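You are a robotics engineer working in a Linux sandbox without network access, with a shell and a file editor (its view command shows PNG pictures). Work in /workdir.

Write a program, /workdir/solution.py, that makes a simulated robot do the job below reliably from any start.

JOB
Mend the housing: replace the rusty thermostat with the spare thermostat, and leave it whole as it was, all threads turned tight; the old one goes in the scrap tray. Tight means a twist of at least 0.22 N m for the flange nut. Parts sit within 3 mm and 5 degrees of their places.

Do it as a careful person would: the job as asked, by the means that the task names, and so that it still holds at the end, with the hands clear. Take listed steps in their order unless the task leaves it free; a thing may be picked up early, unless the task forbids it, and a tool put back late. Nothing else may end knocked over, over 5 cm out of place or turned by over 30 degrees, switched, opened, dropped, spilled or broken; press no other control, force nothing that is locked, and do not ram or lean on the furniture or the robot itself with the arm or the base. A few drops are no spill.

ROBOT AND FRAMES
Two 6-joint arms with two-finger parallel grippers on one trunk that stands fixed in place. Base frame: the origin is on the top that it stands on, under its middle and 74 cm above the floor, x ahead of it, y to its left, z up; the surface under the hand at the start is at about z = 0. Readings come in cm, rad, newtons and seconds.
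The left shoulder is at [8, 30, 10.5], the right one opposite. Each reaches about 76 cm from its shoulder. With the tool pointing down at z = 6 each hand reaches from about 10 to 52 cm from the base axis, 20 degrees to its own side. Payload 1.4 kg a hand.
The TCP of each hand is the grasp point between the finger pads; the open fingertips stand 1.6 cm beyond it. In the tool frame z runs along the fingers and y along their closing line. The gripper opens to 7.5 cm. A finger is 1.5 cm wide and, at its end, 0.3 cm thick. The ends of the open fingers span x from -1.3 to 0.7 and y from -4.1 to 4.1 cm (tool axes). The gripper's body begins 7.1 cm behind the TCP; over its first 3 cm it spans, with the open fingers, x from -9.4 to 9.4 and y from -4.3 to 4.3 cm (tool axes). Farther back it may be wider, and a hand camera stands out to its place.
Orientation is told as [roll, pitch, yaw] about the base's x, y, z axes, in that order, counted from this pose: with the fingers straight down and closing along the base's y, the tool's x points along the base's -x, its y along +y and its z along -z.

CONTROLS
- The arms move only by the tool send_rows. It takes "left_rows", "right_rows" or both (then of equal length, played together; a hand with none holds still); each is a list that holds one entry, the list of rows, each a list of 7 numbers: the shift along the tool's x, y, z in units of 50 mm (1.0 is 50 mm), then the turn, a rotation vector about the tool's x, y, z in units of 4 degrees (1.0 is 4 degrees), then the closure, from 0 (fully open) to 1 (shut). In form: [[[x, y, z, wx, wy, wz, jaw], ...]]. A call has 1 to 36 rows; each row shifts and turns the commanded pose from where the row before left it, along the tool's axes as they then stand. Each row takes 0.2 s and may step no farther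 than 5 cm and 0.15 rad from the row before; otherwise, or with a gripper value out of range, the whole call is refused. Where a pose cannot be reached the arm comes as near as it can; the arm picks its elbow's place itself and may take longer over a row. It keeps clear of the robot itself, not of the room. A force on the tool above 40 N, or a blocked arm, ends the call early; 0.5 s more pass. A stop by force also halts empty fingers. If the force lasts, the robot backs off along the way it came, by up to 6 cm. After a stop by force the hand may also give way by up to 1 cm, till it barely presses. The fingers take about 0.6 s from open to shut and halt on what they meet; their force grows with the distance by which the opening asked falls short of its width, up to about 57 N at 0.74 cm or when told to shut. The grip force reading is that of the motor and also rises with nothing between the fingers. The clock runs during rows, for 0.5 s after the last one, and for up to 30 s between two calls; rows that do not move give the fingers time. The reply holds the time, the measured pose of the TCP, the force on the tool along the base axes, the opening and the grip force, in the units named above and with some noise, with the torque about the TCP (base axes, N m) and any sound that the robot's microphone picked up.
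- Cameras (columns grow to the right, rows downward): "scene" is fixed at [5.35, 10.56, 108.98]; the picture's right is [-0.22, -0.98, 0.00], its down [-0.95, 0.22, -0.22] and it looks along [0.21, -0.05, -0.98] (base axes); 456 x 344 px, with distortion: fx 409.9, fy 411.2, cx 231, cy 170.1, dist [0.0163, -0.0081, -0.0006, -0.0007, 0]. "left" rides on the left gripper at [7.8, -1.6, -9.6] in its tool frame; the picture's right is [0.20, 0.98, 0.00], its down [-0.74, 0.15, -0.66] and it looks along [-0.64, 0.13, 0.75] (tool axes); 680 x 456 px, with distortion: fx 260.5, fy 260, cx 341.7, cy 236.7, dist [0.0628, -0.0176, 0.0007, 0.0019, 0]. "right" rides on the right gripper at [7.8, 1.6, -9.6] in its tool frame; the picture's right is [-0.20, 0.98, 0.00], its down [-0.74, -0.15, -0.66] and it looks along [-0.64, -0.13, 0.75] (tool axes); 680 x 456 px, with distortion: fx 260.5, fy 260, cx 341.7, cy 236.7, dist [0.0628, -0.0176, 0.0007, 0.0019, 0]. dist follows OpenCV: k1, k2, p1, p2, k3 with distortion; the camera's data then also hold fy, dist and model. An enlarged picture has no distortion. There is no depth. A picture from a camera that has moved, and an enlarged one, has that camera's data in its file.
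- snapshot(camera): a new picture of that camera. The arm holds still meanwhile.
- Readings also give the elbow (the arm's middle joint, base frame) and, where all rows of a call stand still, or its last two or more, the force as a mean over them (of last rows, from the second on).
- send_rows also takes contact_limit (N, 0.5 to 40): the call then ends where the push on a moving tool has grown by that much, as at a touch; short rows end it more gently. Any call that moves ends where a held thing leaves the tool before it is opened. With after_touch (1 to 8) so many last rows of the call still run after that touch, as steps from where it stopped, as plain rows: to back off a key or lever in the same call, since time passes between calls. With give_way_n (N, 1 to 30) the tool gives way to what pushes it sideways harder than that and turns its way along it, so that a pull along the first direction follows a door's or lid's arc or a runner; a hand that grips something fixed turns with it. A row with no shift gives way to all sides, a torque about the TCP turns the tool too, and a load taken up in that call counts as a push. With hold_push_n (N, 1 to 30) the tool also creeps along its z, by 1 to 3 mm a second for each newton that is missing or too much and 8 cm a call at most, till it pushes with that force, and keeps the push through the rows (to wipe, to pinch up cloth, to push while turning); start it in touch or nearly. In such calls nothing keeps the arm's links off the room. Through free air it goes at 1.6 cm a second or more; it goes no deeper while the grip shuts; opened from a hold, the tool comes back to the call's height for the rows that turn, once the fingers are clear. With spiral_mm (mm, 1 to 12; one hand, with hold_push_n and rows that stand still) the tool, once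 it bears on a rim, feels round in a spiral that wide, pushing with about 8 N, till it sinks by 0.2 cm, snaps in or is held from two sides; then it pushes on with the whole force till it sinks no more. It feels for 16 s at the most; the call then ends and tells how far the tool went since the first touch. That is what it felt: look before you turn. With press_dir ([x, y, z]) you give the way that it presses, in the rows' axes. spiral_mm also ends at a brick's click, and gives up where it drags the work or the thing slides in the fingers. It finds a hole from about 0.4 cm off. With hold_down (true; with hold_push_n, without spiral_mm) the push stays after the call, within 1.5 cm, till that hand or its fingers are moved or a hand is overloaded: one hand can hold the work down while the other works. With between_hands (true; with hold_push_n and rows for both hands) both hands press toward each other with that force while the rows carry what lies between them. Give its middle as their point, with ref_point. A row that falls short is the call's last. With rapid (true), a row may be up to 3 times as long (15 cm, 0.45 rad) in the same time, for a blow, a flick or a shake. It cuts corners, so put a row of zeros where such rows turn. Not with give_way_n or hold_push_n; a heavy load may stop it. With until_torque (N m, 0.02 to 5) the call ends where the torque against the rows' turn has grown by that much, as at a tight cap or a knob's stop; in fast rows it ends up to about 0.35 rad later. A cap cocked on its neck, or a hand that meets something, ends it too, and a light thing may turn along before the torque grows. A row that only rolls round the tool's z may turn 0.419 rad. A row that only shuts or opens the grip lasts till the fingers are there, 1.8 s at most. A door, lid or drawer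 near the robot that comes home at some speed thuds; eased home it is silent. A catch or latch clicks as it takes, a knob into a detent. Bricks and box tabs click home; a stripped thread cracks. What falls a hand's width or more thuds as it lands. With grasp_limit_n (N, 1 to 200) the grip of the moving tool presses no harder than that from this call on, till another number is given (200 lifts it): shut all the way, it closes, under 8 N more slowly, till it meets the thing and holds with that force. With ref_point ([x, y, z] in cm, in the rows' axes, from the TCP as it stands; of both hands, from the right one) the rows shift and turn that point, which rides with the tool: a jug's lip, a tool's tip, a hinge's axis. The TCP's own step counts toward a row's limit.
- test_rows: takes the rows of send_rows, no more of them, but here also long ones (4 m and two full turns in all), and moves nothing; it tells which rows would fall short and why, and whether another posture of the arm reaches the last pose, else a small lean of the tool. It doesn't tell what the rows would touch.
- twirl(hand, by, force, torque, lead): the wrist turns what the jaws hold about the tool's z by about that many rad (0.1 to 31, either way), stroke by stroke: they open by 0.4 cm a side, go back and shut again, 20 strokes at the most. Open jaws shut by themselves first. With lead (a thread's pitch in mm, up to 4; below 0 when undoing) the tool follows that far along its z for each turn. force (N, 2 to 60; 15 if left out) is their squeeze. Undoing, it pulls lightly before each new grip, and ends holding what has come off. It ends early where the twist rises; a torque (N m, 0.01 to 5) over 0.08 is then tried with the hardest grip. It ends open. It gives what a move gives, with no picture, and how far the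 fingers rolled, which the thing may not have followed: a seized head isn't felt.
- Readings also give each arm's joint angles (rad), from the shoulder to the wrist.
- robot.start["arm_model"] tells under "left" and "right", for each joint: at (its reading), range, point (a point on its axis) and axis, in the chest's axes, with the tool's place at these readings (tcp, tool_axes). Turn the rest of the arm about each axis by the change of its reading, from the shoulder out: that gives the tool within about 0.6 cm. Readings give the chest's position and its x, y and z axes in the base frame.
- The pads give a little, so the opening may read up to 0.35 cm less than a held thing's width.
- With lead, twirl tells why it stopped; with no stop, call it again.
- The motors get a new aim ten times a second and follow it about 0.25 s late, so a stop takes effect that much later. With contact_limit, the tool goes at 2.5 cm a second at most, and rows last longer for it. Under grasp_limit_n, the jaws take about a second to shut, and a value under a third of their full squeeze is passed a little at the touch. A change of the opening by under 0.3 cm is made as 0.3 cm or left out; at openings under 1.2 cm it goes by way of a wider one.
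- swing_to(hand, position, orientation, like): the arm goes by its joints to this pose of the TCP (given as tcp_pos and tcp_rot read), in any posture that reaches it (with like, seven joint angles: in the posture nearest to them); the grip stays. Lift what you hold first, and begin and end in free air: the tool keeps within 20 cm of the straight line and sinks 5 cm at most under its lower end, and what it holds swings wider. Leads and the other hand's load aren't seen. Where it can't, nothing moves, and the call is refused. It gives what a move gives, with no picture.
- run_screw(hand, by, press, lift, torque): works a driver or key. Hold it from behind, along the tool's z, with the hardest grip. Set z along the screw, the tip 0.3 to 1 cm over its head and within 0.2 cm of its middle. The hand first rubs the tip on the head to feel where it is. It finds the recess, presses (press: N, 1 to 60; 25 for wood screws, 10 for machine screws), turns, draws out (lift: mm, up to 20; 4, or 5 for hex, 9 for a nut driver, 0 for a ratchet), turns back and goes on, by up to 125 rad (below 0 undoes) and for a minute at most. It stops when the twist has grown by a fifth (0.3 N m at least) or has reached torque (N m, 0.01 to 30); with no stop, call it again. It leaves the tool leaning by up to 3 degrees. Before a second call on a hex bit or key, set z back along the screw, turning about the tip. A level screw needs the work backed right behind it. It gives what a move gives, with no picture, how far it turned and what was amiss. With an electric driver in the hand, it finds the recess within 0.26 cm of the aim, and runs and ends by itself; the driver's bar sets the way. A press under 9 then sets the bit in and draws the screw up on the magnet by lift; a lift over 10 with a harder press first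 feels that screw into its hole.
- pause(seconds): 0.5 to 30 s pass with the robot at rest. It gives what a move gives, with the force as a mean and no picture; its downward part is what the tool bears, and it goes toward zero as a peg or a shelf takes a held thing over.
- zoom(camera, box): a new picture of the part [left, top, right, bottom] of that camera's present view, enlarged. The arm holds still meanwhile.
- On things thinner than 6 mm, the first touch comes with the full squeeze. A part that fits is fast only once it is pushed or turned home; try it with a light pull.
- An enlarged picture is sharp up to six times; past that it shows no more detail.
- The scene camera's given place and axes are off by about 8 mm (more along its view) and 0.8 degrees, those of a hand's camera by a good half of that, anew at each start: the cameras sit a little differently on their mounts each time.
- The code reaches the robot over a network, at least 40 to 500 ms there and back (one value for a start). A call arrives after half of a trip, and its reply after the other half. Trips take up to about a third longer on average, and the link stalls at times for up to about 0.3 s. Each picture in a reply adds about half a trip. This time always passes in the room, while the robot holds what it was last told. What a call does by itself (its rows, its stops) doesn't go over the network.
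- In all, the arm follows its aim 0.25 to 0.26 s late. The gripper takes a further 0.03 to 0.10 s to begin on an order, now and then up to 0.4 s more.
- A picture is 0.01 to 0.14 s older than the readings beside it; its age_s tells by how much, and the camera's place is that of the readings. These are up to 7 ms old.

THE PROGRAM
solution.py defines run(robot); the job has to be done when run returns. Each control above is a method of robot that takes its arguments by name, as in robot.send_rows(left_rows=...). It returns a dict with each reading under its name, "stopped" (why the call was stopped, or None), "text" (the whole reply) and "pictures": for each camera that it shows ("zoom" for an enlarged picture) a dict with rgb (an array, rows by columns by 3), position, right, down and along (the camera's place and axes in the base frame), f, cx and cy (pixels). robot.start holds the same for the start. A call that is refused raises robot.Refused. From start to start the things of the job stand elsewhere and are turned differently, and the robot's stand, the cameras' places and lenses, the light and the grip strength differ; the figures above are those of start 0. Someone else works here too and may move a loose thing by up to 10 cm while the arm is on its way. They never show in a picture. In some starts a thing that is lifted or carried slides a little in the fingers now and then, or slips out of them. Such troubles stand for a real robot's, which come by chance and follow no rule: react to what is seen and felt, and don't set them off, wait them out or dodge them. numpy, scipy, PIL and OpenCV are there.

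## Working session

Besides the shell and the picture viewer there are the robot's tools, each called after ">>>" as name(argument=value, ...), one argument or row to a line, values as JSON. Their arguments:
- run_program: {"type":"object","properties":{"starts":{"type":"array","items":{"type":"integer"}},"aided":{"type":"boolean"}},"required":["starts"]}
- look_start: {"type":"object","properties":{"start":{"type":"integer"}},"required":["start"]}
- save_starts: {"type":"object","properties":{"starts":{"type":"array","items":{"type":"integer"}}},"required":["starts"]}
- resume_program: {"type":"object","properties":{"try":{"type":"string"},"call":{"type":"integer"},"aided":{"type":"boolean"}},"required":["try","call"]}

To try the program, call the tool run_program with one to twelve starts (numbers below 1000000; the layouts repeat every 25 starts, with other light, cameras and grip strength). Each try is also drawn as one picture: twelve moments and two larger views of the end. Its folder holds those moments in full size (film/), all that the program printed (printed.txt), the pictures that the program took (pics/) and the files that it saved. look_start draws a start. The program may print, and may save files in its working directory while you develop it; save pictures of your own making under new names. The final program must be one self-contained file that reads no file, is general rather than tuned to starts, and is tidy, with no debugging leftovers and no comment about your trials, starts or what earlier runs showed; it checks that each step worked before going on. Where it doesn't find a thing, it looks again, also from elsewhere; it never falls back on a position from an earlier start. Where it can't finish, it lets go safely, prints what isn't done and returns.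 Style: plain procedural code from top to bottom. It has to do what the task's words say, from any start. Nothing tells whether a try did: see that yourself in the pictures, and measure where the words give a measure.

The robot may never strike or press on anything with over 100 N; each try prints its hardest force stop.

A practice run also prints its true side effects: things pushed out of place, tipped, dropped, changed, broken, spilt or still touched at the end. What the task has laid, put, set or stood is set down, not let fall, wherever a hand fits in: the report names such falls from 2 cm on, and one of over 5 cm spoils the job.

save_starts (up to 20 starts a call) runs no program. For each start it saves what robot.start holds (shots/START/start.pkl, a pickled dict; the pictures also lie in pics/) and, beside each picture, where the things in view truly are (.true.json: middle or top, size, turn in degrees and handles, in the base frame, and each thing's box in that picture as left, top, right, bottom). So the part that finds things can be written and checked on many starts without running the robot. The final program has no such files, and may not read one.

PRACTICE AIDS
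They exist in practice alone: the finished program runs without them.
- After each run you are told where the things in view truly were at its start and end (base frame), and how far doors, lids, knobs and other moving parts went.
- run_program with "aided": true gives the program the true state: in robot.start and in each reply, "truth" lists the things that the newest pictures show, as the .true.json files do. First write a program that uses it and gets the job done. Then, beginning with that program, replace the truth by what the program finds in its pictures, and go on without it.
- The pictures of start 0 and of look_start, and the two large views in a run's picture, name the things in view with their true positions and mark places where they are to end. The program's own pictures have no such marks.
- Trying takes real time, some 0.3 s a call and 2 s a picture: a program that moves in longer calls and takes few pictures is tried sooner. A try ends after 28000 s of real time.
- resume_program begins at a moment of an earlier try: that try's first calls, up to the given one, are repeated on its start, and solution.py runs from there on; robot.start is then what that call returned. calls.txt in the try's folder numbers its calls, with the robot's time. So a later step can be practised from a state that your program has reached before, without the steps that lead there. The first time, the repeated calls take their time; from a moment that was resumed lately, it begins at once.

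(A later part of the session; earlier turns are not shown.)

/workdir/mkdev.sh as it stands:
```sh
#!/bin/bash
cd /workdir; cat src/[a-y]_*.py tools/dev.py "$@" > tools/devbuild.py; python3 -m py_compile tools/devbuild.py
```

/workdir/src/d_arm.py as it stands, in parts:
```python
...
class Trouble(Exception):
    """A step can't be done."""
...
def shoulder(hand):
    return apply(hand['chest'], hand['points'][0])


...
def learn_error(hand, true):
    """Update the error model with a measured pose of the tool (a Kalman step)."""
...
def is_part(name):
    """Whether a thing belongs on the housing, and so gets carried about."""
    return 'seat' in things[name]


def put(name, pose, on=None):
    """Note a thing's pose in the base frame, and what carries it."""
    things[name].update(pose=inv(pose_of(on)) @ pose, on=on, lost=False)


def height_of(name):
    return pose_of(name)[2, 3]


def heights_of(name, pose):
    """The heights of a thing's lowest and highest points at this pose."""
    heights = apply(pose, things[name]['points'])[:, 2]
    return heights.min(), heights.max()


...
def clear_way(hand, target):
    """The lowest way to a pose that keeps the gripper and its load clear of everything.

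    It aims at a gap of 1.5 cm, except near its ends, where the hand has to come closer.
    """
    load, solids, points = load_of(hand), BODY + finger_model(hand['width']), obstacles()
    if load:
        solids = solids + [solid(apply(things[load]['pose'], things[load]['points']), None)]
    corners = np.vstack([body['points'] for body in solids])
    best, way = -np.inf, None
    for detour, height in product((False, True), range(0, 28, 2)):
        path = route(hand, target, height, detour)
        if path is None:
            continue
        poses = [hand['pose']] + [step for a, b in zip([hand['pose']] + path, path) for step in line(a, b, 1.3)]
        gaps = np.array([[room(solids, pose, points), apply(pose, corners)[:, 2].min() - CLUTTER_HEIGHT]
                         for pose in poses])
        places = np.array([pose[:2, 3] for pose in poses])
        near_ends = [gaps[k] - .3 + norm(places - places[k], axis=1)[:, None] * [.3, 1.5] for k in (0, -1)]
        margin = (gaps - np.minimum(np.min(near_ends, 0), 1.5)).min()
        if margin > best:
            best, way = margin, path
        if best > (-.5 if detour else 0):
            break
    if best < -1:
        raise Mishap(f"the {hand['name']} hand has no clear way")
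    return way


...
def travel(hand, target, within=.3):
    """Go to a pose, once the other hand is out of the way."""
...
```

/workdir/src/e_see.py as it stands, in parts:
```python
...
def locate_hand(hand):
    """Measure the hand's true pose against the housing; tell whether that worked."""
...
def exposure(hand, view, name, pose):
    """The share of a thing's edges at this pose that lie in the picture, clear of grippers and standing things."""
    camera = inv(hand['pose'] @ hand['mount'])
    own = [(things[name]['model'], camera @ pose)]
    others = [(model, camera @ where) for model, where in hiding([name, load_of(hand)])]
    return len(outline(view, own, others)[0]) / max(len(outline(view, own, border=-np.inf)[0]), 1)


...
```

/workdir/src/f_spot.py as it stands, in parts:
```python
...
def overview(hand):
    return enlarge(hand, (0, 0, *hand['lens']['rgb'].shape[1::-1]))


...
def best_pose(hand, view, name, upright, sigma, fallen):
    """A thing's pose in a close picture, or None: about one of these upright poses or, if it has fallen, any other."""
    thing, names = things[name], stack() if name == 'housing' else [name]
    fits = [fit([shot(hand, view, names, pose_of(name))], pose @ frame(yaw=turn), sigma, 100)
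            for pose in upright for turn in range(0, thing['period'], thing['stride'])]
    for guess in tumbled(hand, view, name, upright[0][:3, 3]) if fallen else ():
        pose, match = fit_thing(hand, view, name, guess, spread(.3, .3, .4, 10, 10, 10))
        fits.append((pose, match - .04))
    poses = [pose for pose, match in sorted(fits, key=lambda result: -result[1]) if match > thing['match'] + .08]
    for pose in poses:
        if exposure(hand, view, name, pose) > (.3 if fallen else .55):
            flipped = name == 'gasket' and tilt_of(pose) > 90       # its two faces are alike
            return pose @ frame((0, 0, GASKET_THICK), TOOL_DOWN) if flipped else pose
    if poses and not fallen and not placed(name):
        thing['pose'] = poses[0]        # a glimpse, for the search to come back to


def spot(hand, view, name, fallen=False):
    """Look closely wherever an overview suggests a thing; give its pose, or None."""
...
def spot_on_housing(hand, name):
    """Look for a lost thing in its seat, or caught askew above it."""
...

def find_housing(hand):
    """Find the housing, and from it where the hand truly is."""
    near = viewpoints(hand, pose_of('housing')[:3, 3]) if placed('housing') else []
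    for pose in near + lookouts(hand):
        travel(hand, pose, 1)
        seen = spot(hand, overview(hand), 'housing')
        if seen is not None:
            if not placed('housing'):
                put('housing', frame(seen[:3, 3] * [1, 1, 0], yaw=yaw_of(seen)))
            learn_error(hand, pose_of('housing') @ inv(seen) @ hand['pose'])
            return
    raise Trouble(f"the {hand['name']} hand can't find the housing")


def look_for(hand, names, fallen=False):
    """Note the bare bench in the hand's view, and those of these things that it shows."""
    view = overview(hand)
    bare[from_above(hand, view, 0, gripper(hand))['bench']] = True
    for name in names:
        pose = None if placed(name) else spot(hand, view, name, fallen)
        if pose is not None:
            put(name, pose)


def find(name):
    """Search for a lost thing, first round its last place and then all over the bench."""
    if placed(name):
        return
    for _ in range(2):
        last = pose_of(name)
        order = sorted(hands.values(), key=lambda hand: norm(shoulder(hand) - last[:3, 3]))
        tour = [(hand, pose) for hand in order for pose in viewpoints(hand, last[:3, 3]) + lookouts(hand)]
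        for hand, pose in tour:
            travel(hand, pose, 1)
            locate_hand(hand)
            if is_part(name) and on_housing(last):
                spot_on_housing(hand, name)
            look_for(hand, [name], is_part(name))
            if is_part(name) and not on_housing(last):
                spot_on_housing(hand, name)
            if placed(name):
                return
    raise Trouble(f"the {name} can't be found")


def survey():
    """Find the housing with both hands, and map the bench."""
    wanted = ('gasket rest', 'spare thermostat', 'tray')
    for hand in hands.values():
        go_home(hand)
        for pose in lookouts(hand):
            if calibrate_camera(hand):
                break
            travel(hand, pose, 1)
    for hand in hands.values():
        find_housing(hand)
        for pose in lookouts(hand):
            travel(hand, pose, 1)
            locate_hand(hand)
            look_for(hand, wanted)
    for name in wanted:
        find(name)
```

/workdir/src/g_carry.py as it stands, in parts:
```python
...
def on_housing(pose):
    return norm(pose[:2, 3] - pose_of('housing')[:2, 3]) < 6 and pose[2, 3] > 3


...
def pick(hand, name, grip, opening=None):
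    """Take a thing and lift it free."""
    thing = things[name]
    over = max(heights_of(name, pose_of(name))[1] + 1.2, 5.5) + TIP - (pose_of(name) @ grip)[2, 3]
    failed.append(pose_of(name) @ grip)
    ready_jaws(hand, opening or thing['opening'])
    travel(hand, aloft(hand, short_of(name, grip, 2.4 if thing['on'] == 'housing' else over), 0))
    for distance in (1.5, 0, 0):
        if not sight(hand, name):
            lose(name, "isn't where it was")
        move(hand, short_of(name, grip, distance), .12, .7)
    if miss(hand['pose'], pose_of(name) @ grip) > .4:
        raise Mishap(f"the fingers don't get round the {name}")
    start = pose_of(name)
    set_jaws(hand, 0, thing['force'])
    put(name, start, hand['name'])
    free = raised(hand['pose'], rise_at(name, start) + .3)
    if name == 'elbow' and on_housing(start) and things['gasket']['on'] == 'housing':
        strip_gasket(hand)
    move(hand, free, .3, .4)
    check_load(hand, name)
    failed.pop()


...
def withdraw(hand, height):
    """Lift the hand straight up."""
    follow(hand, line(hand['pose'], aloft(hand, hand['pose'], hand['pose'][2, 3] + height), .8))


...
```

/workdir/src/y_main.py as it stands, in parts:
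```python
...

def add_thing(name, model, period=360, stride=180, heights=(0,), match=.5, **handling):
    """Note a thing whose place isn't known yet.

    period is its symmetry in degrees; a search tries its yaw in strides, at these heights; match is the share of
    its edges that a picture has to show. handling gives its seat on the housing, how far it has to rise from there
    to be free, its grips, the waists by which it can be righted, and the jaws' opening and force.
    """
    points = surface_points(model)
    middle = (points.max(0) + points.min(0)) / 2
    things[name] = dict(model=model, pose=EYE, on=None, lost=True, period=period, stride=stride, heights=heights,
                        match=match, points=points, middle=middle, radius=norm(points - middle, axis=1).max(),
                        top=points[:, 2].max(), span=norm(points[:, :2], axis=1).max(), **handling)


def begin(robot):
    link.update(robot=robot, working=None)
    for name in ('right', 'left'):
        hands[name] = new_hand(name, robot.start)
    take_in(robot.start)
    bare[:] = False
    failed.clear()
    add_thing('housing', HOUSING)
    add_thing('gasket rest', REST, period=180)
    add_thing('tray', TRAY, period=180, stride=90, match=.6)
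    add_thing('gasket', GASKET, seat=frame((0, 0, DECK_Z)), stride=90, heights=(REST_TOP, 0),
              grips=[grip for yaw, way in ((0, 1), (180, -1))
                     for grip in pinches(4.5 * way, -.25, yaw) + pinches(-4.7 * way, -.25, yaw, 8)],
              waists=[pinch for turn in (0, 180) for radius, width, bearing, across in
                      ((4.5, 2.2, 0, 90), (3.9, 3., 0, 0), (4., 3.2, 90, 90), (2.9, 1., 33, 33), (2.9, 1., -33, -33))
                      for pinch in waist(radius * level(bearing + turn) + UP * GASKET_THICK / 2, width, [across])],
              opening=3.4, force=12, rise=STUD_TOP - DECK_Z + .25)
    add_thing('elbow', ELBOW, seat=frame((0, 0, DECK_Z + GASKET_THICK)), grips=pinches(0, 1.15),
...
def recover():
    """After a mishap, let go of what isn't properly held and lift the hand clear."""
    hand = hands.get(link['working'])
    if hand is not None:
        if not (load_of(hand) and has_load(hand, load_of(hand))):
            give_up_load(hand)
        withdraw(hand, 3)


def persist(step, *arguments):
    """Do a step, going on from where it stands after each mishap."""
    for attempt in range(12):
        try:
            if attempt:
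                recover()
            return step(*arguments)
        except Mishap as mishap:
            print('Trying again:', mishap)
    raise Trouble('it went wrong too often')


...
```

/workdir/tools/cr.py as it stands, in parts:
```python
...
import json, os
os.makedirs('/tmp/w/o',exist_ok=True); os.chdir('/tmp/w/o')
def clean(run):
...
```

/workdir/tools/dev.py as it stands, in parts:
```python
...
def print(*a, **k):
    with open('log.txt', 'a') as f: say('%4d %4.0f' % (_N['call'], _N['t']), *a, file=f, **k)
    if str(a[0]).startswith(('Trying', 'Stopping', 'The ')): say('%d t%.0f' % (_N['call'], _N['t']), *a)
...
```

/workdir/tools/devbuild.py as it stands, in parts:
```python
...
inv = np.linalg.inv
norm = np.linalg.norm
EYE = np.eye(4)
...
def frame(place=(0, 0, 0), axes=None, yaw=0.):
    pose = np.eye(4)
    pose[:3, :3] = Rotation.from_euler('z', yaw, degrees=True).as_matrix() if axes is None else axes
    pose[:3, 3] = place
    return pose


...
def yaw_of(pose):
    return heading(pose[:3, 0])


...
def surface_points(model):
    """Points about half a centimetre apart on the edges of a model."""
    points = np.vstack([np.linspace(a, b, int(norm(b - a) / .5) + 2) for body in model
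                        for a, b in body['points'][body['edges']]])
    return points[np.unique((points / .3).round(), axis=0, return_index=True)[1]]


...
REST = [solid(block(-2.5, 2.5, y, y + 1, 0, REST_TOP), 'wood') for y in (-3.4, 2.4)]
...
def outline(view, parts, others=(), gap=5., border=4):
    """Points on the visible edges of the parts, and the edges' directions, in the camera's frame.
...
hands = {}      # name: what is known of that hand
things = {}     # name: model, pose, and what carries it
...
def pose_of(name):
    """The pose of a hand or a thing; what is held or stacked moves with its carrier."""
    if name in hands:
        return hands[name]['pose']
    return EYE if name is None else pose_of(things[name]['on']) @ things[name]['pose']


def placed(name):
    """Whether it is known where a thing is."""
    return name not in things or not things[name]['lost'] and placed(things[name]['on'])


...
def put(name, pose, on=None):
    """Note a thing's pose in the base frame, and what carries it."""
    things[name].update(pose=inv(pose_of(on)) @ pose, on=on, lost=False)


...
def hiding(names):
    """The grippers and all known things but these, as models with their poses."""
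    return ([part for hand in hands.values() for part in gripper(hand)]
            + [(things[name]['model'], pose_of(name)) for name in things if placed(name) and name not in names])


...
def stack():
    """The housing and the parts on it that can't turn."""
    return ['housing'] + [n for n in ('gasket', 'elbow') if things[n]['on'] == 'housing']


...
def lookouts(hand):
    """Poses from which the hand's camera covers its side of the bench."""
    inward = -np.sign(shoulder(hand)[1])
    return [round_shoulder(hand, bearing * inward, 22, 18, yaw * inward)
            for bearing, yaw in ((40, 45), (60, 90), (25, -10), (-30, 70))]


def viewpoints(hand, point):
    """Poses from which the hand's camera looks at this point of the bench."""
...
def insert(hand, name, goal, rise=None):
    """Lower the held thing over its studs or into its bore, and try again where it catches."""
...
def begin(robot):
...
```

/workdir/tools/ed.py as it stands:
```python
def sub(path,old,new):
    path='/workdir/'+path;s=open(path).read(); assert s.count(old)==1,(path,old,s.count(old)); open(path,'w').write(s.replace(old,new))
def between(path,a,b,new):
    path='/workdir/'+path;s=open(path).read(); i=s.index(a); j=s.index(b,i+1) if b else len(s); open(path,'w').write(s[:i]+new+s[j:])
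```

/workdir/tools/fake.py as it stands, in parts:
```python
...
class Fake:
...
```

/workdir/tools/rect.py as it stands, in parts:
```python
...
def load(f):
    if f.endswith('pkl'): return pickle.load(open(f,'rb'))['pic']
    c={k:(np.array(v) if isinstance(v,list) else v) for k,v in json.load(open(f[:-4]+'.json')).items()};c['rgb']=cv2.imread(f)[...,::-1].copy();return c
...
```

View /workdir/v/a.png

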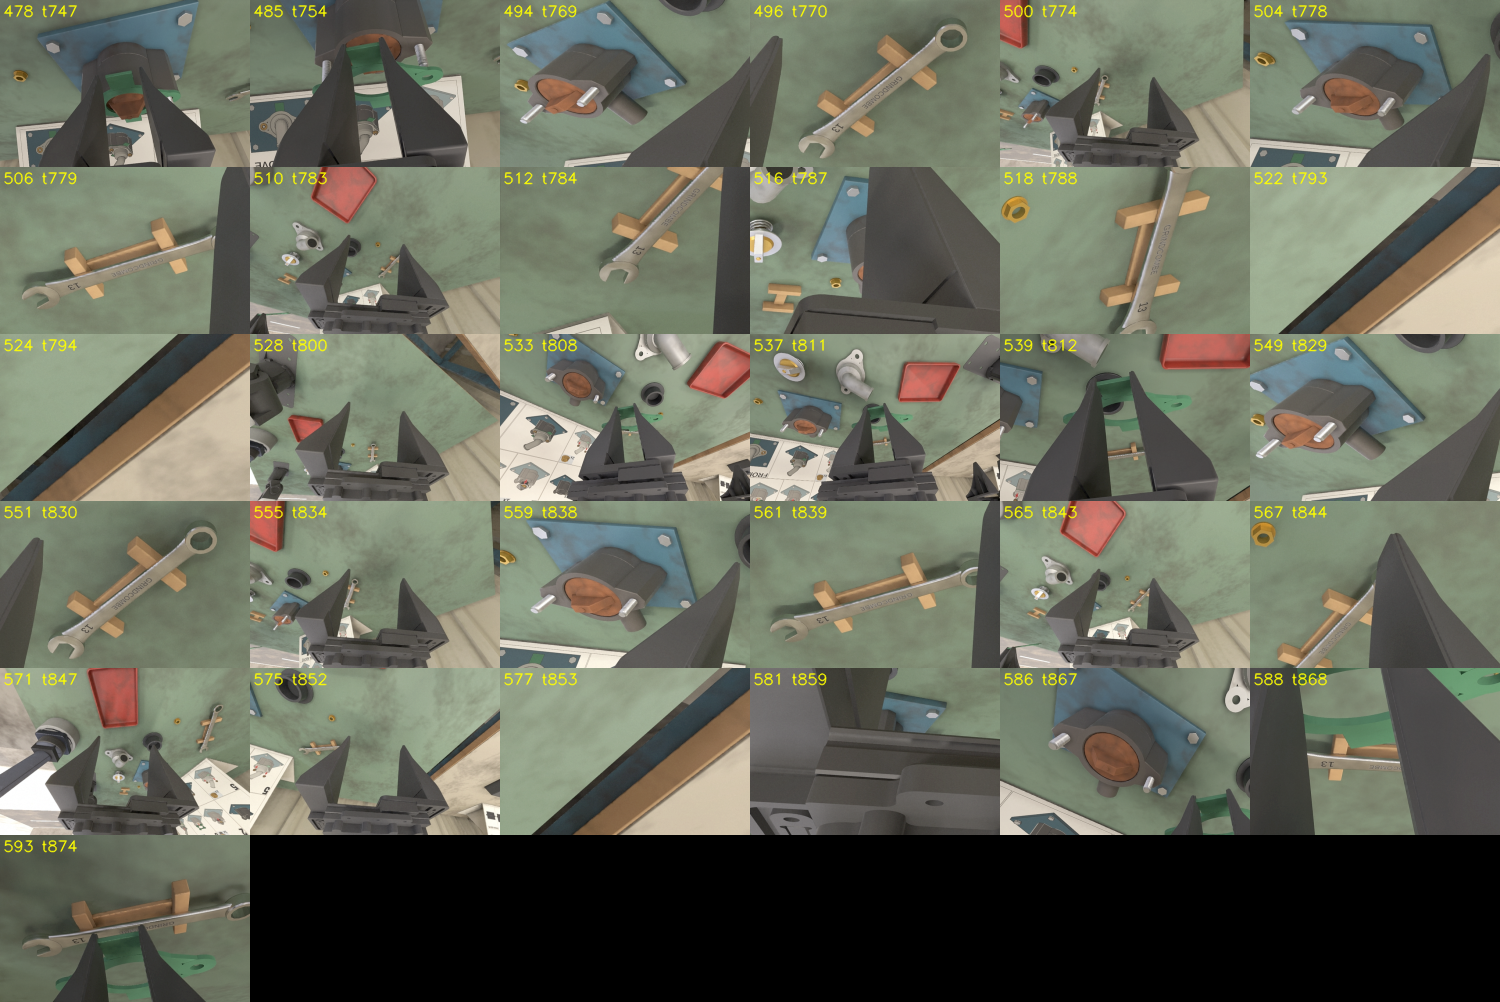

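```bash
cd /workdir && python3 - <<'E'
import json,glob
f=glob.glob('shots/17/pics/*scene.true.json')[0]
d=json.load(open(f))
print(type(d))
for t in (d if isinstance(d,list) else d['things'] if 'things' in d else d.items()): print(t)
E
ls runs/043_start167 | head -80 | tr '\n' ' '; cat tools/off.py; grep -h "meas gasket rest" runs/0[3-4]*/log.txt | awk '{print $6,$8}' | sort | uniq -c | tr '\n' ';'
```

```text
<class 'dict'>
{'name': 'spare thermostat', 'centre': [20.2, -18.4, 2.5], 'size': [5.4, 5.4, 5.0], 'yaw': -81.0, 'tilt': 0, 'foot_top_z': [0.0, 5.0], 'box': [255, 203, 276, 223]}
{'name': 'green gasket', 'centre': [34.0, -16.0, 6.8], 'size': [11.1, 10.8, 0.3], 'yaw': -90.0, 'tilt': 0, 'foot_top_z': [6.6, 6.9], 'box': [268, 155, 305, 181]}
{'name': 'outlet elbow', 'centre': [35.1, -16.0, 10.9], 'size': [11.1, 8.9, 8.0], 'yaw': -90.0, 'tilt': 0, 'foot_top_z': [6.9, 14.9], 'box': [268, 133, 307, 175]}
{'name': 'flange nut', 'centre': [34.0, -11.7, 8.2], 'size': [1.7, 1.7, 0.8], 'yaw': -90.0, 'tilt': 0, 'foot_top_z': [7.8, 8.6], 'box': [270, 149, 276, 155]}
{'name': 'flange nut', 'centre': [34.0, -20.3, 8.2], 'size': [1.7, 1.7, 0.8], 'yaw': -90.0, 'tilt': 0, 'foot_top_z': [7.8, 8.6], 'box': [298, 166, 305, 173]}
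{'name': 'scrap', 'top': [15.4, 12.6, 0.4], 'size': [12.4, 9.4], 'yaw': -74.0}
{'name': 'leaflet', 'centre': [61.0, -24.3, 13.3], 'size': [42.0, 19.3, 26.5], 'yaw': -97.0, 'tilt': 0, 'foot_top_z': [0.0, 26.5], 'box': [280, -5, 463, 179]}
{'name': 'spanner rest', 'centre': [44.7, 8.9, 0.6], 'size': [8.0, 5.0, 1.2], 'yaw': -62.0, 'tilt': 0, 'foot_top_z': [0.0, 1.2], 'box': [216, 85, 245, 105]}
{'name': 'bench spanner', 'centre': [44.7, 8.9, 1.4], 'size': [17.4, 3.0, 0.9], 'yaw': -62.0, 'tilt': 2, 'foot_top_z': [0.9, 1.9], 'handles': [[44.7, 8.8, 1.4]], 'box': [201, 87, 260, 101]}
{'name': 'thermostat holder', 'centre': [29.0, 2.0, 1.7], 'size': [6.8, 6.8, 3.3], 'yaw': -90.0, 'tilt': 0, 'foot_top_z': [0.0, 3.3], 'box': [208, 138, 233, 161]}
{'name': 'scrap tray', 'centre': [15.4, 12.6, 1.1], 'size': [13.0, 10.0, 2.2], 'yaw': -74.0, 'tilt': 0, 'foot_top_z': [0.0, 2.2], 'box': [133, 144, 189, 191]}
calls.txt f001.jpg f001b.jpg f001c.jpg f002.jpg f002b.jpg f002c.jpg f003.jpg f004.jpg f005.jpg f006.jpg f007.jpg f008.jpg f009.jpg f010.jpg f011.jpg f012.jpg f013.jpg f014.jpg f015.jpg f016.jpg f017.jpg f018.jpg f019.jpg f020.jpg f021.jpg f022.jpg f023.jpg f024.jpg f025.jpg f026.jpg f027.jpg f028.jpg f029.jpg f030.jpg f031.jpg film film.png log.txt p001.pkl p002.pkl p003.pkl p004.pkl p005.pkl p006.pkl p007.pkl p008.pkl p009.pkl p010.pkl p011.pkl p012.pkl p013.pkl p014.pkl p015.pkl p016.pkl p017.pkl p018.pkl p019.pkl p020.pkl p021.pkl p022.pkl p023.pkl p024.pkl p025.pkl p026.pkl p027.pkl p028.pkl p029.pkl p030.pkl pics printed.txt s0000.pkl s0059.pkl solution.py import types,pickle,sys,glob,os,time
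exec(open('/workdir/tools/devbuild.py').read()); print=say
def loadp(f):
    d=pickle.load(open(f,'rb'))
    for n,h in d['hands'].items(): hands[n].update(h)
    for n,t in d['things'].items(): things[n].update({k: hands[v] if k=='hand' else v for k,v in t.items()})
    return hands[d['hand']], dict(d['view'],rgb=cv2.imdecode(d['png'],1))
def start_from(run,k=-1):
    R='/workdir/runs/'+run
    restore(types.SimpleNamespace(start=None), sorted(glob.glob(R+'/s[0-9]*.pkl'))[k]); return R
def overlay(hand,view,name,pose,text=''):
    im=(255*(view['rgb']/255.)**.75).astype('u1'); cam=hand['pose']@hand['mount']
    if pose is not None:
        P,_=outline(view,[(things[name]['model'],inv(cam)@pose)],[(m,inv(cam)@p) for m,p in hiding([name])],6)
        for u,v in project(view,P): cv2.circle(im,(int(u*16),int(v*16)),14,(255,0,0),-1,cv2.LINE_AA,4)
    cv2.putText(im,text,(4,30),0,.8,(255,255,0),2); return im[...,::-1]
def montage(ims,c=3):
    w=min(680,1400//c); ims=[cv2.resize(im,(w,w*456//680),interpolation=cv2.INTER_AREA) for im in ims]
    while len(ims)%c: ims.append(ims[0]*0)
    cv2.imwrite('/workdir/v/a.png',np.vstack([np.hstack(ims[i:i+c]) for i in range(0,len(ims),c)]))
      6 False m0.00;      1 True m0.72;      1 True m0.73;      1 True m0.75;      1 True m0.76;      4 True m0.78;      2 True m0.81;      1 True m0.82;      3 True m0.83;      2 True m0.84;      1 True m0.89;      1 True m0.90;
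```

```bash
cd /workdir && python3 - <<'E'
import cv2,numpy as np
ims=[cv2.imread('runs/043_start167/f%03d.jpg'%k) for k in (7,8,19)]
cv2.imwrite('v/a.png',cv2.resize(np.hstack(ims),None,fx=.7,fy=.7))
E
```

```text
(no output)
```

View /workdir/v/a.png

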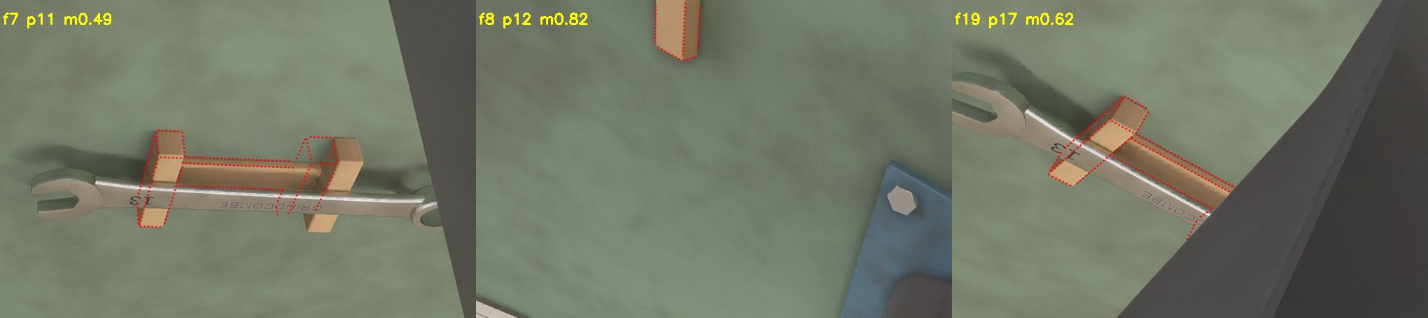

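```bash
cd /workdir && cat tools/fake.py
```

```text
"""A kinematic stand-in for the robot, to catch slips in the code before a real try."""
import pickle,json,glob,sys,os,numpy as np
from scipy.spatial.transform import Rotation as Rot
D=np.diag([-1.,1,-1])
class Fake:
    Refused=ValueError
    def __init__(s,n):
        s.start=pickle.load(open('/workdir/shots/%d/start.pkl'%n,'rb'));T={}
        for f in glob.glob('/workdir/shots/%d/pics/*.true.json'%n):
            for t in json.load(open(f))['things']:T[t['name']]=t
        s.T=T;s.P={};s.M={};s.w={'left':7.5,'right':7.5};s.t=0;s.torque=0
        for h in s.w:
            P=np.eye(4);P[:3,3]=s.start[h+'_tcp_pos'];P[:3,:3]=Rot.from_euler('xyz',s.start[h+'_tcp_rot']).as_matrix()@D;s.P[h]=P
            c=s.start['pictures'][h];C=np.eye(4);C[:3,:]=np.c_[c['right'],c['down'],c['along'],c['position']];s.M[h]=np.linalg.inv(P)@C
    def send_rows(s,**k):
        for h in s.w:
            for r in k.get(h+'_rows',[[]])[0]:
                r=np.array(r);assert np.linalg.norm(r[:3])<=1 and np.radians(np.linalg.norm(r[3:6])*4)<=.15 and 0<=r[6]<=1
                T=np.eye(4);T[:3,3]=r[:3]*5;T[:3,:3]=Rot.from_rotvec(np.radians(r[3:6]*4)).as_matrix();s.P[h]=s.P[h]@T;s.w[h]=max(1.2,7.5*(1-r[6]));s.t+=.2
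        s.t+=.8;o=dict(t=round(s.t,1),stopped=None,text='')
        for h in s.w:o.update({h+'_tcp_pos':s.P[h][:3,3],h+'_tcp_rot':Rot.from_matrix(s.P[h][:3,:3]@D).as_euler('xyz'),h+'_width':s.w[h],h+'_contact_force':[0,0,0],h+'_torque':[0,0,.5],h+'_joint angles':np.insert(G['joints_for'](G['hands'][h],s.P[h]),2,0)})
        if 'until_torque' in k and any(t['on']=='housing' and t['pose'][2,3]<7.8 and t.get('hand') and np.linalg.norm(t['hand']['pose'][:2,3]-G['pose_of'](n)[:2,3])<1 for n,t in G['things'].items()):o['stopped']='torque'
        return o
    def swing_to(s,hand,position,orientation,like=None):
        P=np.eye(4);P[:3,3]=position;P[:3,:3]=Rot.from_euler('xyz',orientation).as_matrix()@D;s.P[hand]=P
        return s.send_rows()
    def pause(s,seconds):return s.send_rows()
    def zoom(s,camera,box):
        c=dict(s.start['pictures'][camera])
        if camera!='scene':C=s.P[camera]@s.M[camera];c.update(right=C[:3,0],down=C[:3,1],along=C[:3,2],position=C[:3,3])
        return dict(pictures=dict(zoom=c))
if __name__=='__main__':
    os.makedirs('/tmp/fake/'+sys.argv[1],exist_ok=True);os.chdir('/tmp/fake/'+sys.argv[1]);os.system('rm -f *')
    G={};exec(compile(open('/workdir/tools/devbuild.py').read(),'solution.py','exec'),G);R=Fake(int(sys.argv[1]));frame=G['frame']
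    G['fit']=lambda shots,pose,sigma,starts=60:(pose,.8)
    G['has_load']=lambda h,n:True;G['gasket_clings']=lambda h:False
    G['_pk']=type('x',(),dict(dump=staticmethod(lambda *a:0)))
    def spot(h,v,n,*a):
        k={'housing':'green gasket','tray':'scrap tray'}.get(n,n);t=R.T.get(k) or dict(centre=np.array(R.T['green gasket']['centre'])+(-8,-20,0),yaw=-90)
        return frame(np.array(t['centre'])*[1,1,0],yaw=t['yaw']+90*(n in('housing','gasket rest')))
    G['spot']=spot;B=G['BENCH'];free=(np.abs(B[...,1])<46)&(B[...,0]>12)&(B[...,0]<44)
    for t in R.T.values():
        if 'centre' in t:free&=(np.abs(G['apply'](np.linalg.inv(frame(t['centre'],yaw=t['yaw'])),B)[...,:2])>np.array(t['size'][:2])/2).any(-1)
    G['from_above']=lambda *a:dict(bench=free,any=free)
    _l=G['lifts_off'];G['lifts_off']=lambda h,n:G['height_of'](n)>8.585 and _l(h,n)
    G['press_down']=lambda h,t:G['move'](h,t,.1)
    G['LAG']*=0
    G['run'](R)
```

```bash
cd /workdir && ./mkdev.sh && mkdir -p /tmp/w && cat > /tmp/w/ex.py <<'E'
import sys,os
sys.path.insert(0,'/workdir/tools')
from fake import *
os.makedirs('/tmp/w/o',exist_ok=True);os.chdir('/tmp/w/o')
exec(open('/workdir/tools/devbuild.py').read()); print=say
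for n in range(25):
    R=Fake(n); begin(R)
    for k,tn in (('housing','green gasket'),('gasket rest','gasket rest'),('tray','scrap tray'),('spare thermostat','spare thermostat')):
        t=R.T.get(tn)
        if t: put(k,frame(np.array(t['centre'])*[1,1,0],yaw=t['yaw']+90*(k in('housing','gasket rest'))))
    out='%2d H%s '%(n,pose_of('housing')[:2,3].round())+'y%3.0f '%yaw_of(pose_of('housing'))
    for k in ('housing','gasket rest'):
        if not placed(k): out+=' no '+k; continue
        if k!='housing': out+=' R%s'%pose_of(k)[:2,3].round()
        for h in hands.values():
            keep=h['pose']; s=[]
            for p in lookouts(h)+[None]+viewpoints(h,pose_of(k)[:3,3]):
                if p is None: s.append('|'); continue
                h['pose']=p
                names=stack() if k=='housing' else [k]
                view=dict(h['lens'])
                camera=inv(h['pose']@h['mount']); own=[(things[k]['model'],camera@pose_of(k))]
                others=[(m,camera@w) for m,w in hiding([k])]
                e=len(outline(view,own,others,1.5)[0])/max(len(outline(view,own,gap=1.5,border=-np.inf)[0]),1)
                s.append('%2d'%min(99,e*100))
            h['pose']=keep; out+=' '+h['name'][0]+':'+' '.join(s)
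    print(out)
E
python3 /tmp/w/ex.py
```

```text
 0 H[ 34. -11.] y  0  r:84 85 81 50 | 80 79 72 l:35 63 33  0 | 72 43 75 R[ 26. -31.] r:72  0 99 91 | 99 99 99 l:77 12  0  0 | 71 13  7
 1 H[ 34. -11.] y  0  r:84 85 81 51 | 80 77 73 l:42 63 34  0 | 72 43 74 R[ 26. -31.] r:72  0 99 93 | 99 99 99 l:84 15  0  0 | 72 15 12
 2 H[ 34. -11.] y  0  r:84 84 81 51 | 80 74 73 l:36 56 28  0 | 62 35 67 R[ 26. -31.] r:73  0 99 93 | 99 99 98 l:88 17  0  0 | 78 17 16
 3 H[ 34. -16.] y  0  r:82 49 79 75 | 79 81 82 l:30 48 17  0 | 81 37 78 no gasket rest
 4 H[ 34. -16.] y  0  r:82 49 79 73 | 79 81 82 l:28 47 17  0 | 81 37 68 R[ 26. -36.] r:19  0 99 99 | 99 99 99 l:47  0  0  0 | 31  0  0
 5 H[ 34. -11.] y  0  r:84 84 81 52 | 80 77 73 l:40 62 34  0 | 73 45 72 R[ 26. -31.] r:73  0 99 93 | 99 99 99 l:87 17  0  0 | 78 17 16
 6 H[ 34. -11.] y  0  r:85 84 81 50 | 80 77 72 l:30 62 33  0 | 73 43 74 R[ 26. -31.] r:74  0 99 92 | 99 99 99 l:68  0  0  0 | 66  0  4
 7 H[ 29. -11.] y  0  r:83 83 64 33 | 80 78 74 l:61 54 15  0 | 77 50 65 R[ 21. -31.] r: 8  0 99 85 | 99 99 99 l:99 13  0  0 | 85 21 22
 8 H[ 34. -11.] y  0  r:84 84 81 51 | 80 77 73 l:46 63 34  0 | 71 44 74 R[ 26. -31.] r:73  0 99 93 | 99 99 98 l:87 16  0  0 | 78 18 17
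 9 H[ 34. -21.] y  0  r:77 33 77 82 | 72 78 82 l:13 32  0  0 | 76 33 59 R[ 26. -41.] r: 0  0 99 99 | 99 99 99 l: 7  0  0  0 |  0  0  0
10 H[ 34. -21.] y  0  r:77 32 77 82 | 74 78 82 l:23 36  0  0 | 66 25 63 R[ 26. -41.] r: 0  0 99 99 | 99 99 99 l:29  0  0  0 |  0  0  0
11 H[ 34. -11.] y  0  r:84 85 81 53 | 80 78 73 l:33 61 33  0 | 75 43 70 R[ 26. -31.] r:75  0 99 93 | 99 99 99 l:73 13  0  0 | 71 15  9
12 H[ 34. -11.] y  0  r:84 85 81 51 | 80 77 73 l:43 63 34  0 | 71 44 74 R[ 26. -31.] r:73  0 99 93 | 99 99 99 l:84 15  0  0 | 74 16 13
13 H[ 29. -16.] y  0  r:78 39 77 40 | 80 69 77 l:47 59 10  0 | 78 45 65 R[ 21. -36.] r: 0  0 99 99 | 99 99 99 l:99  0  0  0 | 50  0  0
14 H[ 34. -11.] y  0  r:85 84 81 53 | 80 78 73 l:34 62 33  0 | 74 44 70 R[ 26. -31.] r:75  0 99 93 | 99 99 99 l:80 15  0  0 | 76 16 13
15 H[34. -1.] y  0  r:61 78 76  6 | 78 58 70 l:54 79 66  0 | 72 67 61 R[ 26. -21.] r:99 37 99 52 | 99 99 90 l:95 99  0  0 | 99 99 98
16 H[ 34. -21.] y  0  r:77 33 78 82 | 72 78 82 l:13 33  0  0 | 77 35 64 R[ 26. -41.] r: 0  0 99 99 | 99 99 99 l: 4  0  0  0 |  0  0  0
17 H[ 34. -16.] y  0  r:82 49 78 71 | 79 81 82 l:34 46 17  0 | 78 37 78 no gasket rest
18 H[34. -1.] y  0  r:61 79 77 17 | 78 60 71 l:58 78 63  0 | 69 65 56 R[ 26. -21.] r:99 39 99 50 | 99 99 92 l:76 99  0  0 | 99 87 95
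19 H[34. -6.] y  0  r:75 81 82 42 | 83 74 74 l:48 77 49  0 | 72 50 61 R[ 26. -26.] r:99  0 99 82 | 99 99 94 l:90 57  0  0 | 99 56 66
20 H[ 34. -16.] y  0  r:82 48 79 71 | 79 80 82 l:27 46 16  0 | 81 40 80 R[ 26. -36.] r:17  0 99 99 | 99 99 99 l:73  0  0  0 | 55  0  0
21 H[ 34. -11.] y  0  r:84 84 81 50 | 80 77 73 l:40 63 33  0 | 72 43 75 R[ 26. -31.] r:73  0 99 92 | 99 99 99 l:82 15  0  0 | 72 15 11
22 H[34. -1.] y  0  r:60 78 77 10 | 79 59 70 l:55 78 64  0 | 69 66 59 R[ 26. -21.] r:99 38 99 48 | 99 99 91 l:84 99  0  0 | 99 86 93
23 H[ 29. -11.] y  0  r:83 83 65 32 | 80 78 73 l:61 53 15  0 | 77 50 65 R[ 21. -31.] r: 9  0 99 85 | 99 99 99 l:99  0  0  0 | 78 16 16
24 H[ 34. -21.] y  0  r:77 33 77 82 | 73 79 82 l:16 34  0  0 | 78 38 67 no gasket rest
```

```bash
cd /workdir && python3 - <<'E'
exec(open('tools/ed.py').read())
# ---- searching
sub('src/d_arm.py',"things[name].update(pose=inv(pose_of(on)) @ pose, on=on, lost=False)",
    "things[name].update(pose=inv(pose_of(on)) @ pose, on=on, lost=False, places=[pose[:3, 3]])")
sub('src/f_spot.py',"""    for pose in poses:
        if exposure(hand, view, name, pose) > (.3 if fallen else .55):
""","""    for pose in poses if fallen else poses[:1]:
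        if exposure(hand, view, name, pose) > (.3 if fallen else .45 if placed(name) else thing['shown']):
""")
sub('src/f_spot.py',"""    if poses and not fallen and not placed(name):
        thing['pose'] = poses[0]        # a glimpse, for the search to come back to
""","""    if poses and not fallen:        # a glimpse, for the search to come back to
        place = poses[0][:3, 3]
        thing['places'] = [place] + [other for other in thing['places'] if norm(other - place) > 3][:2]
""")
between('src/f_spot.py',"def find_housing(hand):","def look_for(",'''def search_poses(hand, name):
    """Poses from which to look for a thing: where it was last seen or glimpsed, and then all over."""
    return [pose for place in things[name]['places'] for pose in viewpoints(hand, place)] + lookouts(hand)


def find_housing(hand):
    """Find the housing, and from it where the hand truly is; the second hand has to agree with the first."""
    for pose in search_poses(hand, 'housing'):
        travel(hand, pose, 1)
        seen = spot(hand, overview(hand), 'housing')
        if seen is None:
            continue
        if not placed('housing'):
            put('housing', frame(seen[:3, 3] * [1, 1, 0], yaw=yaw_of(seen)))
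        if abs(yaw_of(inv(seen) @ pose_of('housing'))) < 25:
            learn_error(hand, pose_of('housing') @ inv(seen) @ hand['pose'])
            return
    raise Trouble(f"the {hand['name']} hand can't find the housing")


''')
between('src/f_spot.py',"def find(name):","def survey(",'''def find(name):
    """Search for a lost thing, the nearer hand first."""
    if placed(name):
        return
    last = pose_of(name)
    for hand in sorted(hands.values(), key=lambda hand: norm(shoulder(hand) - last[:3, 3])) * 2:
        for pose in search_poses(hand, name):
            travel(hand, pose, 1)
            locate_hand(hand)
            if is_part(name) and on_housing(last):
                spot_on_housing(hand, name)
            look_for(hand, [name], is_part(name))
            if is_part(name) and not on_housing(last):
                spot_on_housing(hand, name)
            if placed(name):
                return
    raise Trouble(f"the {name} can't be found")


''')
between('src/y_main.py',"def add_thing(","def begin(",'''def add_thing(name, model, period=360, stride=180, heights=(0,), match=.5, shown=.55, **handling):
    """Note a thing whose place isn't known yet.

    period is its symmetry in degrees; a search tries its yaw in strides, at these heights. Of its edges, the share
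    shown has to lie open to the camera, and of those the share match has to be found in the picture. handling gives
    its seat on the housing, how far it has to rise from there to be free, its grips, the waists by which it can be
    righted, and the jaws' opening and force.
    """
    points = surface_points(model)
    middle = (points.max(0) + points.min(0)) / 2
    things[name] = dict(model=model, pose=EYE, on=None, lost=True, places=[], period=period, stride=stride,
                        heights=heights, match=match, shown=shown, points=points, middle=middle,
                        radius=norm(points - middle, axis=1).max(), top=points[:, 2].max(),
                        span=norm(points[:, :2], axis=1).max(), **handling)


''')
sub('src/y_main.py',"    add_thing('gasket rest', REST, period=180)\n",
    "    add_thing('gasket rest', REST, period=180, match=.54, shown=.9)     # a part of it looks like the spanner's rest\n")
sub('src/y_main.py',"        withdraw(hand, 3)\n","        withdraw(hand, np.clip(20 - height_of(hand['name']), 0, 3))\n")
sub('src/y_main.py',"for attempt in range(12):","for attempt in range(16):")
# ---- ways
sub('src/d_arm.py',"    It aims at a gap of 1.5 cm, except near its ends, where the hand has to come closer.\n",
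    "    It aims at a gap of 3 cm and makes do with half of that, except near its ends, where the hand has to come closer.\n")
sub('src/d_arm.py',"""        near_ends = [gaps[k] - .3 + norm(places - places[k], axis=1)[:, None] * [.3, 1.5] for k in (0, -1)]
        margin = (gaps - np.minimum(np.min(near_ends, 0), 1.5)).min()
""","""        needs = np.min([gaps[k] - .3 + norm(places - places[k], axis=1)[:, None] * [.3, 1.5] for k in (0, -1)], 0)
        margin = min((gaps - np.minimum(needs, 1.5)).min(), (gaps - np.minimum(needs, 3)).min() / 3)
""")
sub('src/g_carry.py',"max(heights_of(name, pose_of(name))[1] + 1.2, 5.5)","max(heights_of(name, pose_of(name))[1] + 2.2, 5.5)")
E
grep -n "def bench_goals" -A9 src/g_carry.py; grep -n "plan gasket\|plan elbow\|Trying" runs/043_start170/log.txt | head -30
```

```text
117:def bench_goals(name):
118-    """Places to park a thing, the near ones being cheapest. The nuts leave the best place to the elbow."""
119-    start = pose_of(name)
120-    kept = sorted(bench_goals('elbow'), key=lambda goal: goal[0])[:1] if name in NUTS else []
121-    return [(cost + norm(point[:2] - start[:2, 3]) + abs(turn) / 30, frame(point, yaw=yaw_of(start) + turn))
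122-            for cost, point in free_spots(name) for turn in (0, 40, -40, 80, -80)
123-            if all(norm(point - place[:3, 3]) > things['elbow']['span'] + 4.5 for _, place in kept)]
124-
125-
126-def plan_carry(name, goals):
```

```bash
cd /workdir && for n in $(seq 0 24); do echo "$n: $(grep -h 'plan elbow' /tmp/fake/$n/log.txt | head -1 | sed 's/.*goal/E/' | cut -c1-32) $(grep -h 'plan gasket' /tmp/fake/$n/log.txt | sed 's/.*tool//; s/goal.*//' | tr -s ' ' | tr '\n' '|')"; done
```

```text
0: E [ 21.  -12.5   0. ] 0 True 0.2  [4.5 0. 7.95] yaw 0.0 tilt 0.0 | [ 4.48 0.04 10.8 ] yaw 0.1 tilt 0.0 | [ -3.5 -19.97 2.55] yaw 0.1 tilt 0.0 | [ -3.5 -19.95 3.55] yaw 0.1 tilt 0.0 |
1: E [19.5  1.   0. ] 0 True 0.2s  [4.5 0. 7.95] yaw 0.0 tilt 0.0 | [ 4.48 0.03 10.8 ] yaw 0.1 tilt 0.0 | [ -3.5 -19.97 2.55] yaw 0.1 tilt 0.0 | [ -3.5 -19.95 3.55] yaw 0.1 tilt 0.0 |
2: E [ 21. -11.   0.] 0 True 0.2s  [4.5 0. 7.95] yaw 0.0 tilt 0.0 | [ 4.48 0.04 10.8 ] yaw 0.1 tilt 0.0 | [ -3.5 -19.97 2.55] yaw 0.1 tilt 0.0 | [ -3.5 -19.95 3.55] yaw 0.1 tilt 0.0 |
3: E [ 21. -17.   0.] 0 True 0.1s  [4.5 0. 7.95] yaw 0.0 tilt 0.0 | [ 4.49 0.03 10.8 ] yaw 0.1 tilt 0.0 | [ -3.49 -19.98 2.55] yaw 0.1 tilt 0.0 | [ -3.49 -19.95 3.55] yaw 0.1 tilt 0.0 |
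4: E [19.5 -3.5  0. ] 0 True 0.1s  [4.5 0. 7.95] yaw 0.0 tilt 0.0 | [ 4.49 0.03 10.8 ] yaw 0.1 tilt 0.0 | [ -3.49 -19.97 2.55] yaw 0.1 tilt 0.0 | [ -3.48 -19.93 3.55] yaw 0.2 tilt 0.0 |
5: E [33. 37.  0.] 0 True 0.2s  [4.5 0. 7.95] yaw 0.0 tilt 0.0 | [ 4.53 -0.05 10.8 ] yaw -0.1 tilt 0.0 | [ -3.5 -19.92 2.55] yaw 0.2 tilt 0.0 | [ -3.49 -19.89 3.55] yaw 0.3 tilt 0.0 |
6: E [21. -2.  0.] 0 True 0.2s  [4.5 0. 7.95] yaw 0.0 tilt 0.0 | [ 4.48 0.03 10.8 ] yaw 0.1 tilt 0.0 | [ -3.5 -19.97 2.55] yaw 0.1 tilt 0.0 | [ -3.5 -19.95 3.55] yaw 0.1 tilt 0.0 |
7: E [ 33. -29.   0.] 0 True 0.2s  [4.5 0. 7.95] yaw 0.0 tilt 0.0 | [ 4.52 -0.03 10.8 ] yaw -0.1 tilt 0.0 | [ -3.5 -19.93 2.55] yaw 0.2 tilt 0.0 | [ -3.5 -19.91 3.55] yaw 0.3 tilt 0.0 |
8: E [ 21.  -15.5   0. ] 0 True 0.2  [4.5 0. 7.95] yaw 0.0 tilt 0.0 | [ 4.48 0.03 10.8 ] yaw 0.1 tilt 0.0 | [ -3.5 -19.97 2.55] yaw 0.1 tilt 0.0 | [ -3.5 -19.95 3.55] yaw 0.1 tilt 0.0 |
9: E [ 21. -17.   0.] 0 True 0.1s  [4.5 0. 7.95] yaw 0.0 tilt 0.0 | [ 4.49 0.03 10.8 ] yaw 0.1 tilt 0.0 | [ -3.49 -19.98 2.55] yaw 0.1 tilt 0.0 | [ -3.48 -19.95 3.55] yaw 0.1 tilt 0.0 |
10: E [ 21. -17.   0.] 0 True 0.1s  [4.5 0. 7.95] yaw 0.0 tilt 0.0 | [ 4.49 0.03 10.8 ] yaw 0.1 tilt 0.0 | [ -3.49 -19.98 2.55] yaw 0.1 tilt 0.0 | [ -3.47 -19.95 3.55] yaw 0.1 tilt 0.0 |
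11: E [19.5  1.   0. ] 0 True 0.2s  [4.5 0. 7.95] yaw 0.0 tilt 0.0 | [ 4.48 0.03 10.8 ] yaw 0.1 tilt 0.0 | [ -3.5 -19.97 2.55] yaw 0.1 tilt 0.0 | [ -3.5 -19.95 3.55] yaw 0.1 tilt 0.0 |
12: E [ 21. -17.   0.] 40 True 0.2s  [4.5 0. 7.95] yaw 0.0 tilt 0.0 | [ 4.48 0.03 10.8 ] yaw 0.1 tilt 0.0 | [ -3.5 -19.97 2.55] yaw 0.1 tilt 0.0 | [ -3.5 -19.95 3.55] yaw 0.1 tilt 0.0 |
13: E [ 33.  -33.5   0. ] 0 True 0.1  [4.5 0. 7.95] yaw 0.0 tilt 0.0 | [ 4.52 -0.03 10.8 ] yaw -0.1 tilt 0.0 | [ -3.48 -19.93 2.55] yaw 0.2 tilt 0.0 | [ -3.47 -19.9 3.55] yaw 0.3 tilt 0.0 |
14: E [ 21. -14.   0.] 0 True 0.2s  [4.5 0. 7.95] yaw 0.0 tilt 0.0 | [ 4.48 0.03 10.8 ] yaw 0.1 tilt 0.0 | [ -3.5 -19.97 2.55] yaw 0.1 tilt 0.0 | [ -3.5 -19.95 3.55] yaw 0.1 tilt 0.0 |
15: E [21.  4.  0.] 0 True 0.2s  [-4.7 0. 7.95] yaw 0.0 tilt 0.0 | [-4.73 0.03 10.8 ] yaw 0.1 tilt 0.0 | [-12.71 -19.98 2.55] yaw 0.1 tilt 0.0 | [-12.71 -19.96 3.56] yaw 0.1 tilt 0.0 |
16: E [19.5  4.   0. ] 0 True 0.1s  [4.5 0. 7.95] yaw 0.0 tilt 0.0 | [ 4.49 0.03 10.8 ] yaw 0.1 tilt 0.0 | [ -3.49 -19.97 2.55] yaw 0.1 tilt 0.0 | [ -3.48 -19.95 3.55] yaw 0.1 tilt 0.0 |
17: E [19.5 -8.   0. ] 0 True 0.1s  [4.5 0. 7.95] yaw 0.0 tilt 0.0 | [ 4.49 0.03 10.8 ] yaw 0.1 tilt 0.0 | [ -3.49 -19.97 2.55] yaw 0.1 tilt 0.0 | [ -3.49 -19.95 3.55] yaw 0.1 tilt 0.0 |
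18: E [21.  -0.5  0. ] 0 True 0.2s  [-4.7 0. 7.95] yaw 0.0 tilt 0.0 | [-4.73 0.03 10.8 ] yaw 0.1 tilt 0.0 | [-12.71 -19.98 2.55] yaw 0.1 tilt 0.0 | [-12.72 -19.97 3.55] yaw 0.1 tilt 0.0 |
19: E [21.  -6.5  0. ] 0 True 0.2s  [4.22 0. 8.05] yaw 0.0 tilt 10.0 | [ 4.2 0.03 10.9 ] yaw 0.1 tilt 10.0 | [ -3.78 -19.97 2.65] yaw 0.1 tilt 10.0 | [ -3.78 -19.95 3.65] yaw 0.1 tilt 10.0 |
20: E [30. 13.  0.] -40 True 0.3s  [4.5 0. 7.95] yaw 0.0 tilt 0.0 | [ 4.49 0.03 10.8 ] yaw 0.1 tilt 0.0 | [ -3.49 -19.97 2.55] yaw 0.1 tilt 0.0 | [ -3.49 -19.95 3.55] yaw 0.1 tilt 0.0 |
21: E [19.5 -3.5  0. ] 0 True 0.2s  [4.5 0. 7.95] yaw 0.0 tilt 0.0 | [ 4.48 0.04 10.8 ] yaw 0.1 tilt 0.0 | [ -3.5 -19.97 2.55] yaw 0.1 tilt 0.0 | [ -3.5 -19.95 3.55] yaw 0.1 tilt 0.0 |
22: E [21.   8.5  0. ] -40 True 0.2s  [-4.7 0. 7.95] yaw 0.0 tilt 0.0 | [-4.66 -0.03 10.8 ] yaw -0.1 tilt 0.0 | [-12.73 -19.94 2.55] yaw 0.2 tilt 0.0 | [-12.74 -19.93 3.55] yaw 0.3 tilt 0.0 |
23: E [ 33. -29.   0.] 0 True 0.2s  [4.5 0. 7.95] yaw 0.0 tilt 0.0 | [ 4.52 -0.03 10.8 ] yaw -0.1 tilt 0.0 | [ -3.5 -19.93 2.55] yaw 0.2 tilt 0.0 | [ -3.5 -19.91 3.55] yaw 0.3 tilt 0.0 |
24: E [19.5  2.5  0. ] 0 True 0.1s  [4.5 0. 7.95] yaw 0.0 tilt 0.0 | [ 4.49 0.03 10.8 ] yaw 0.1 tilt 0.0 | [ -3.49 -19.97 2.55] yaw 0.1 tilt 0.0 | [ -3.48 -19.95 3.55] yaw 0.1 tilt 0.0 |
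```

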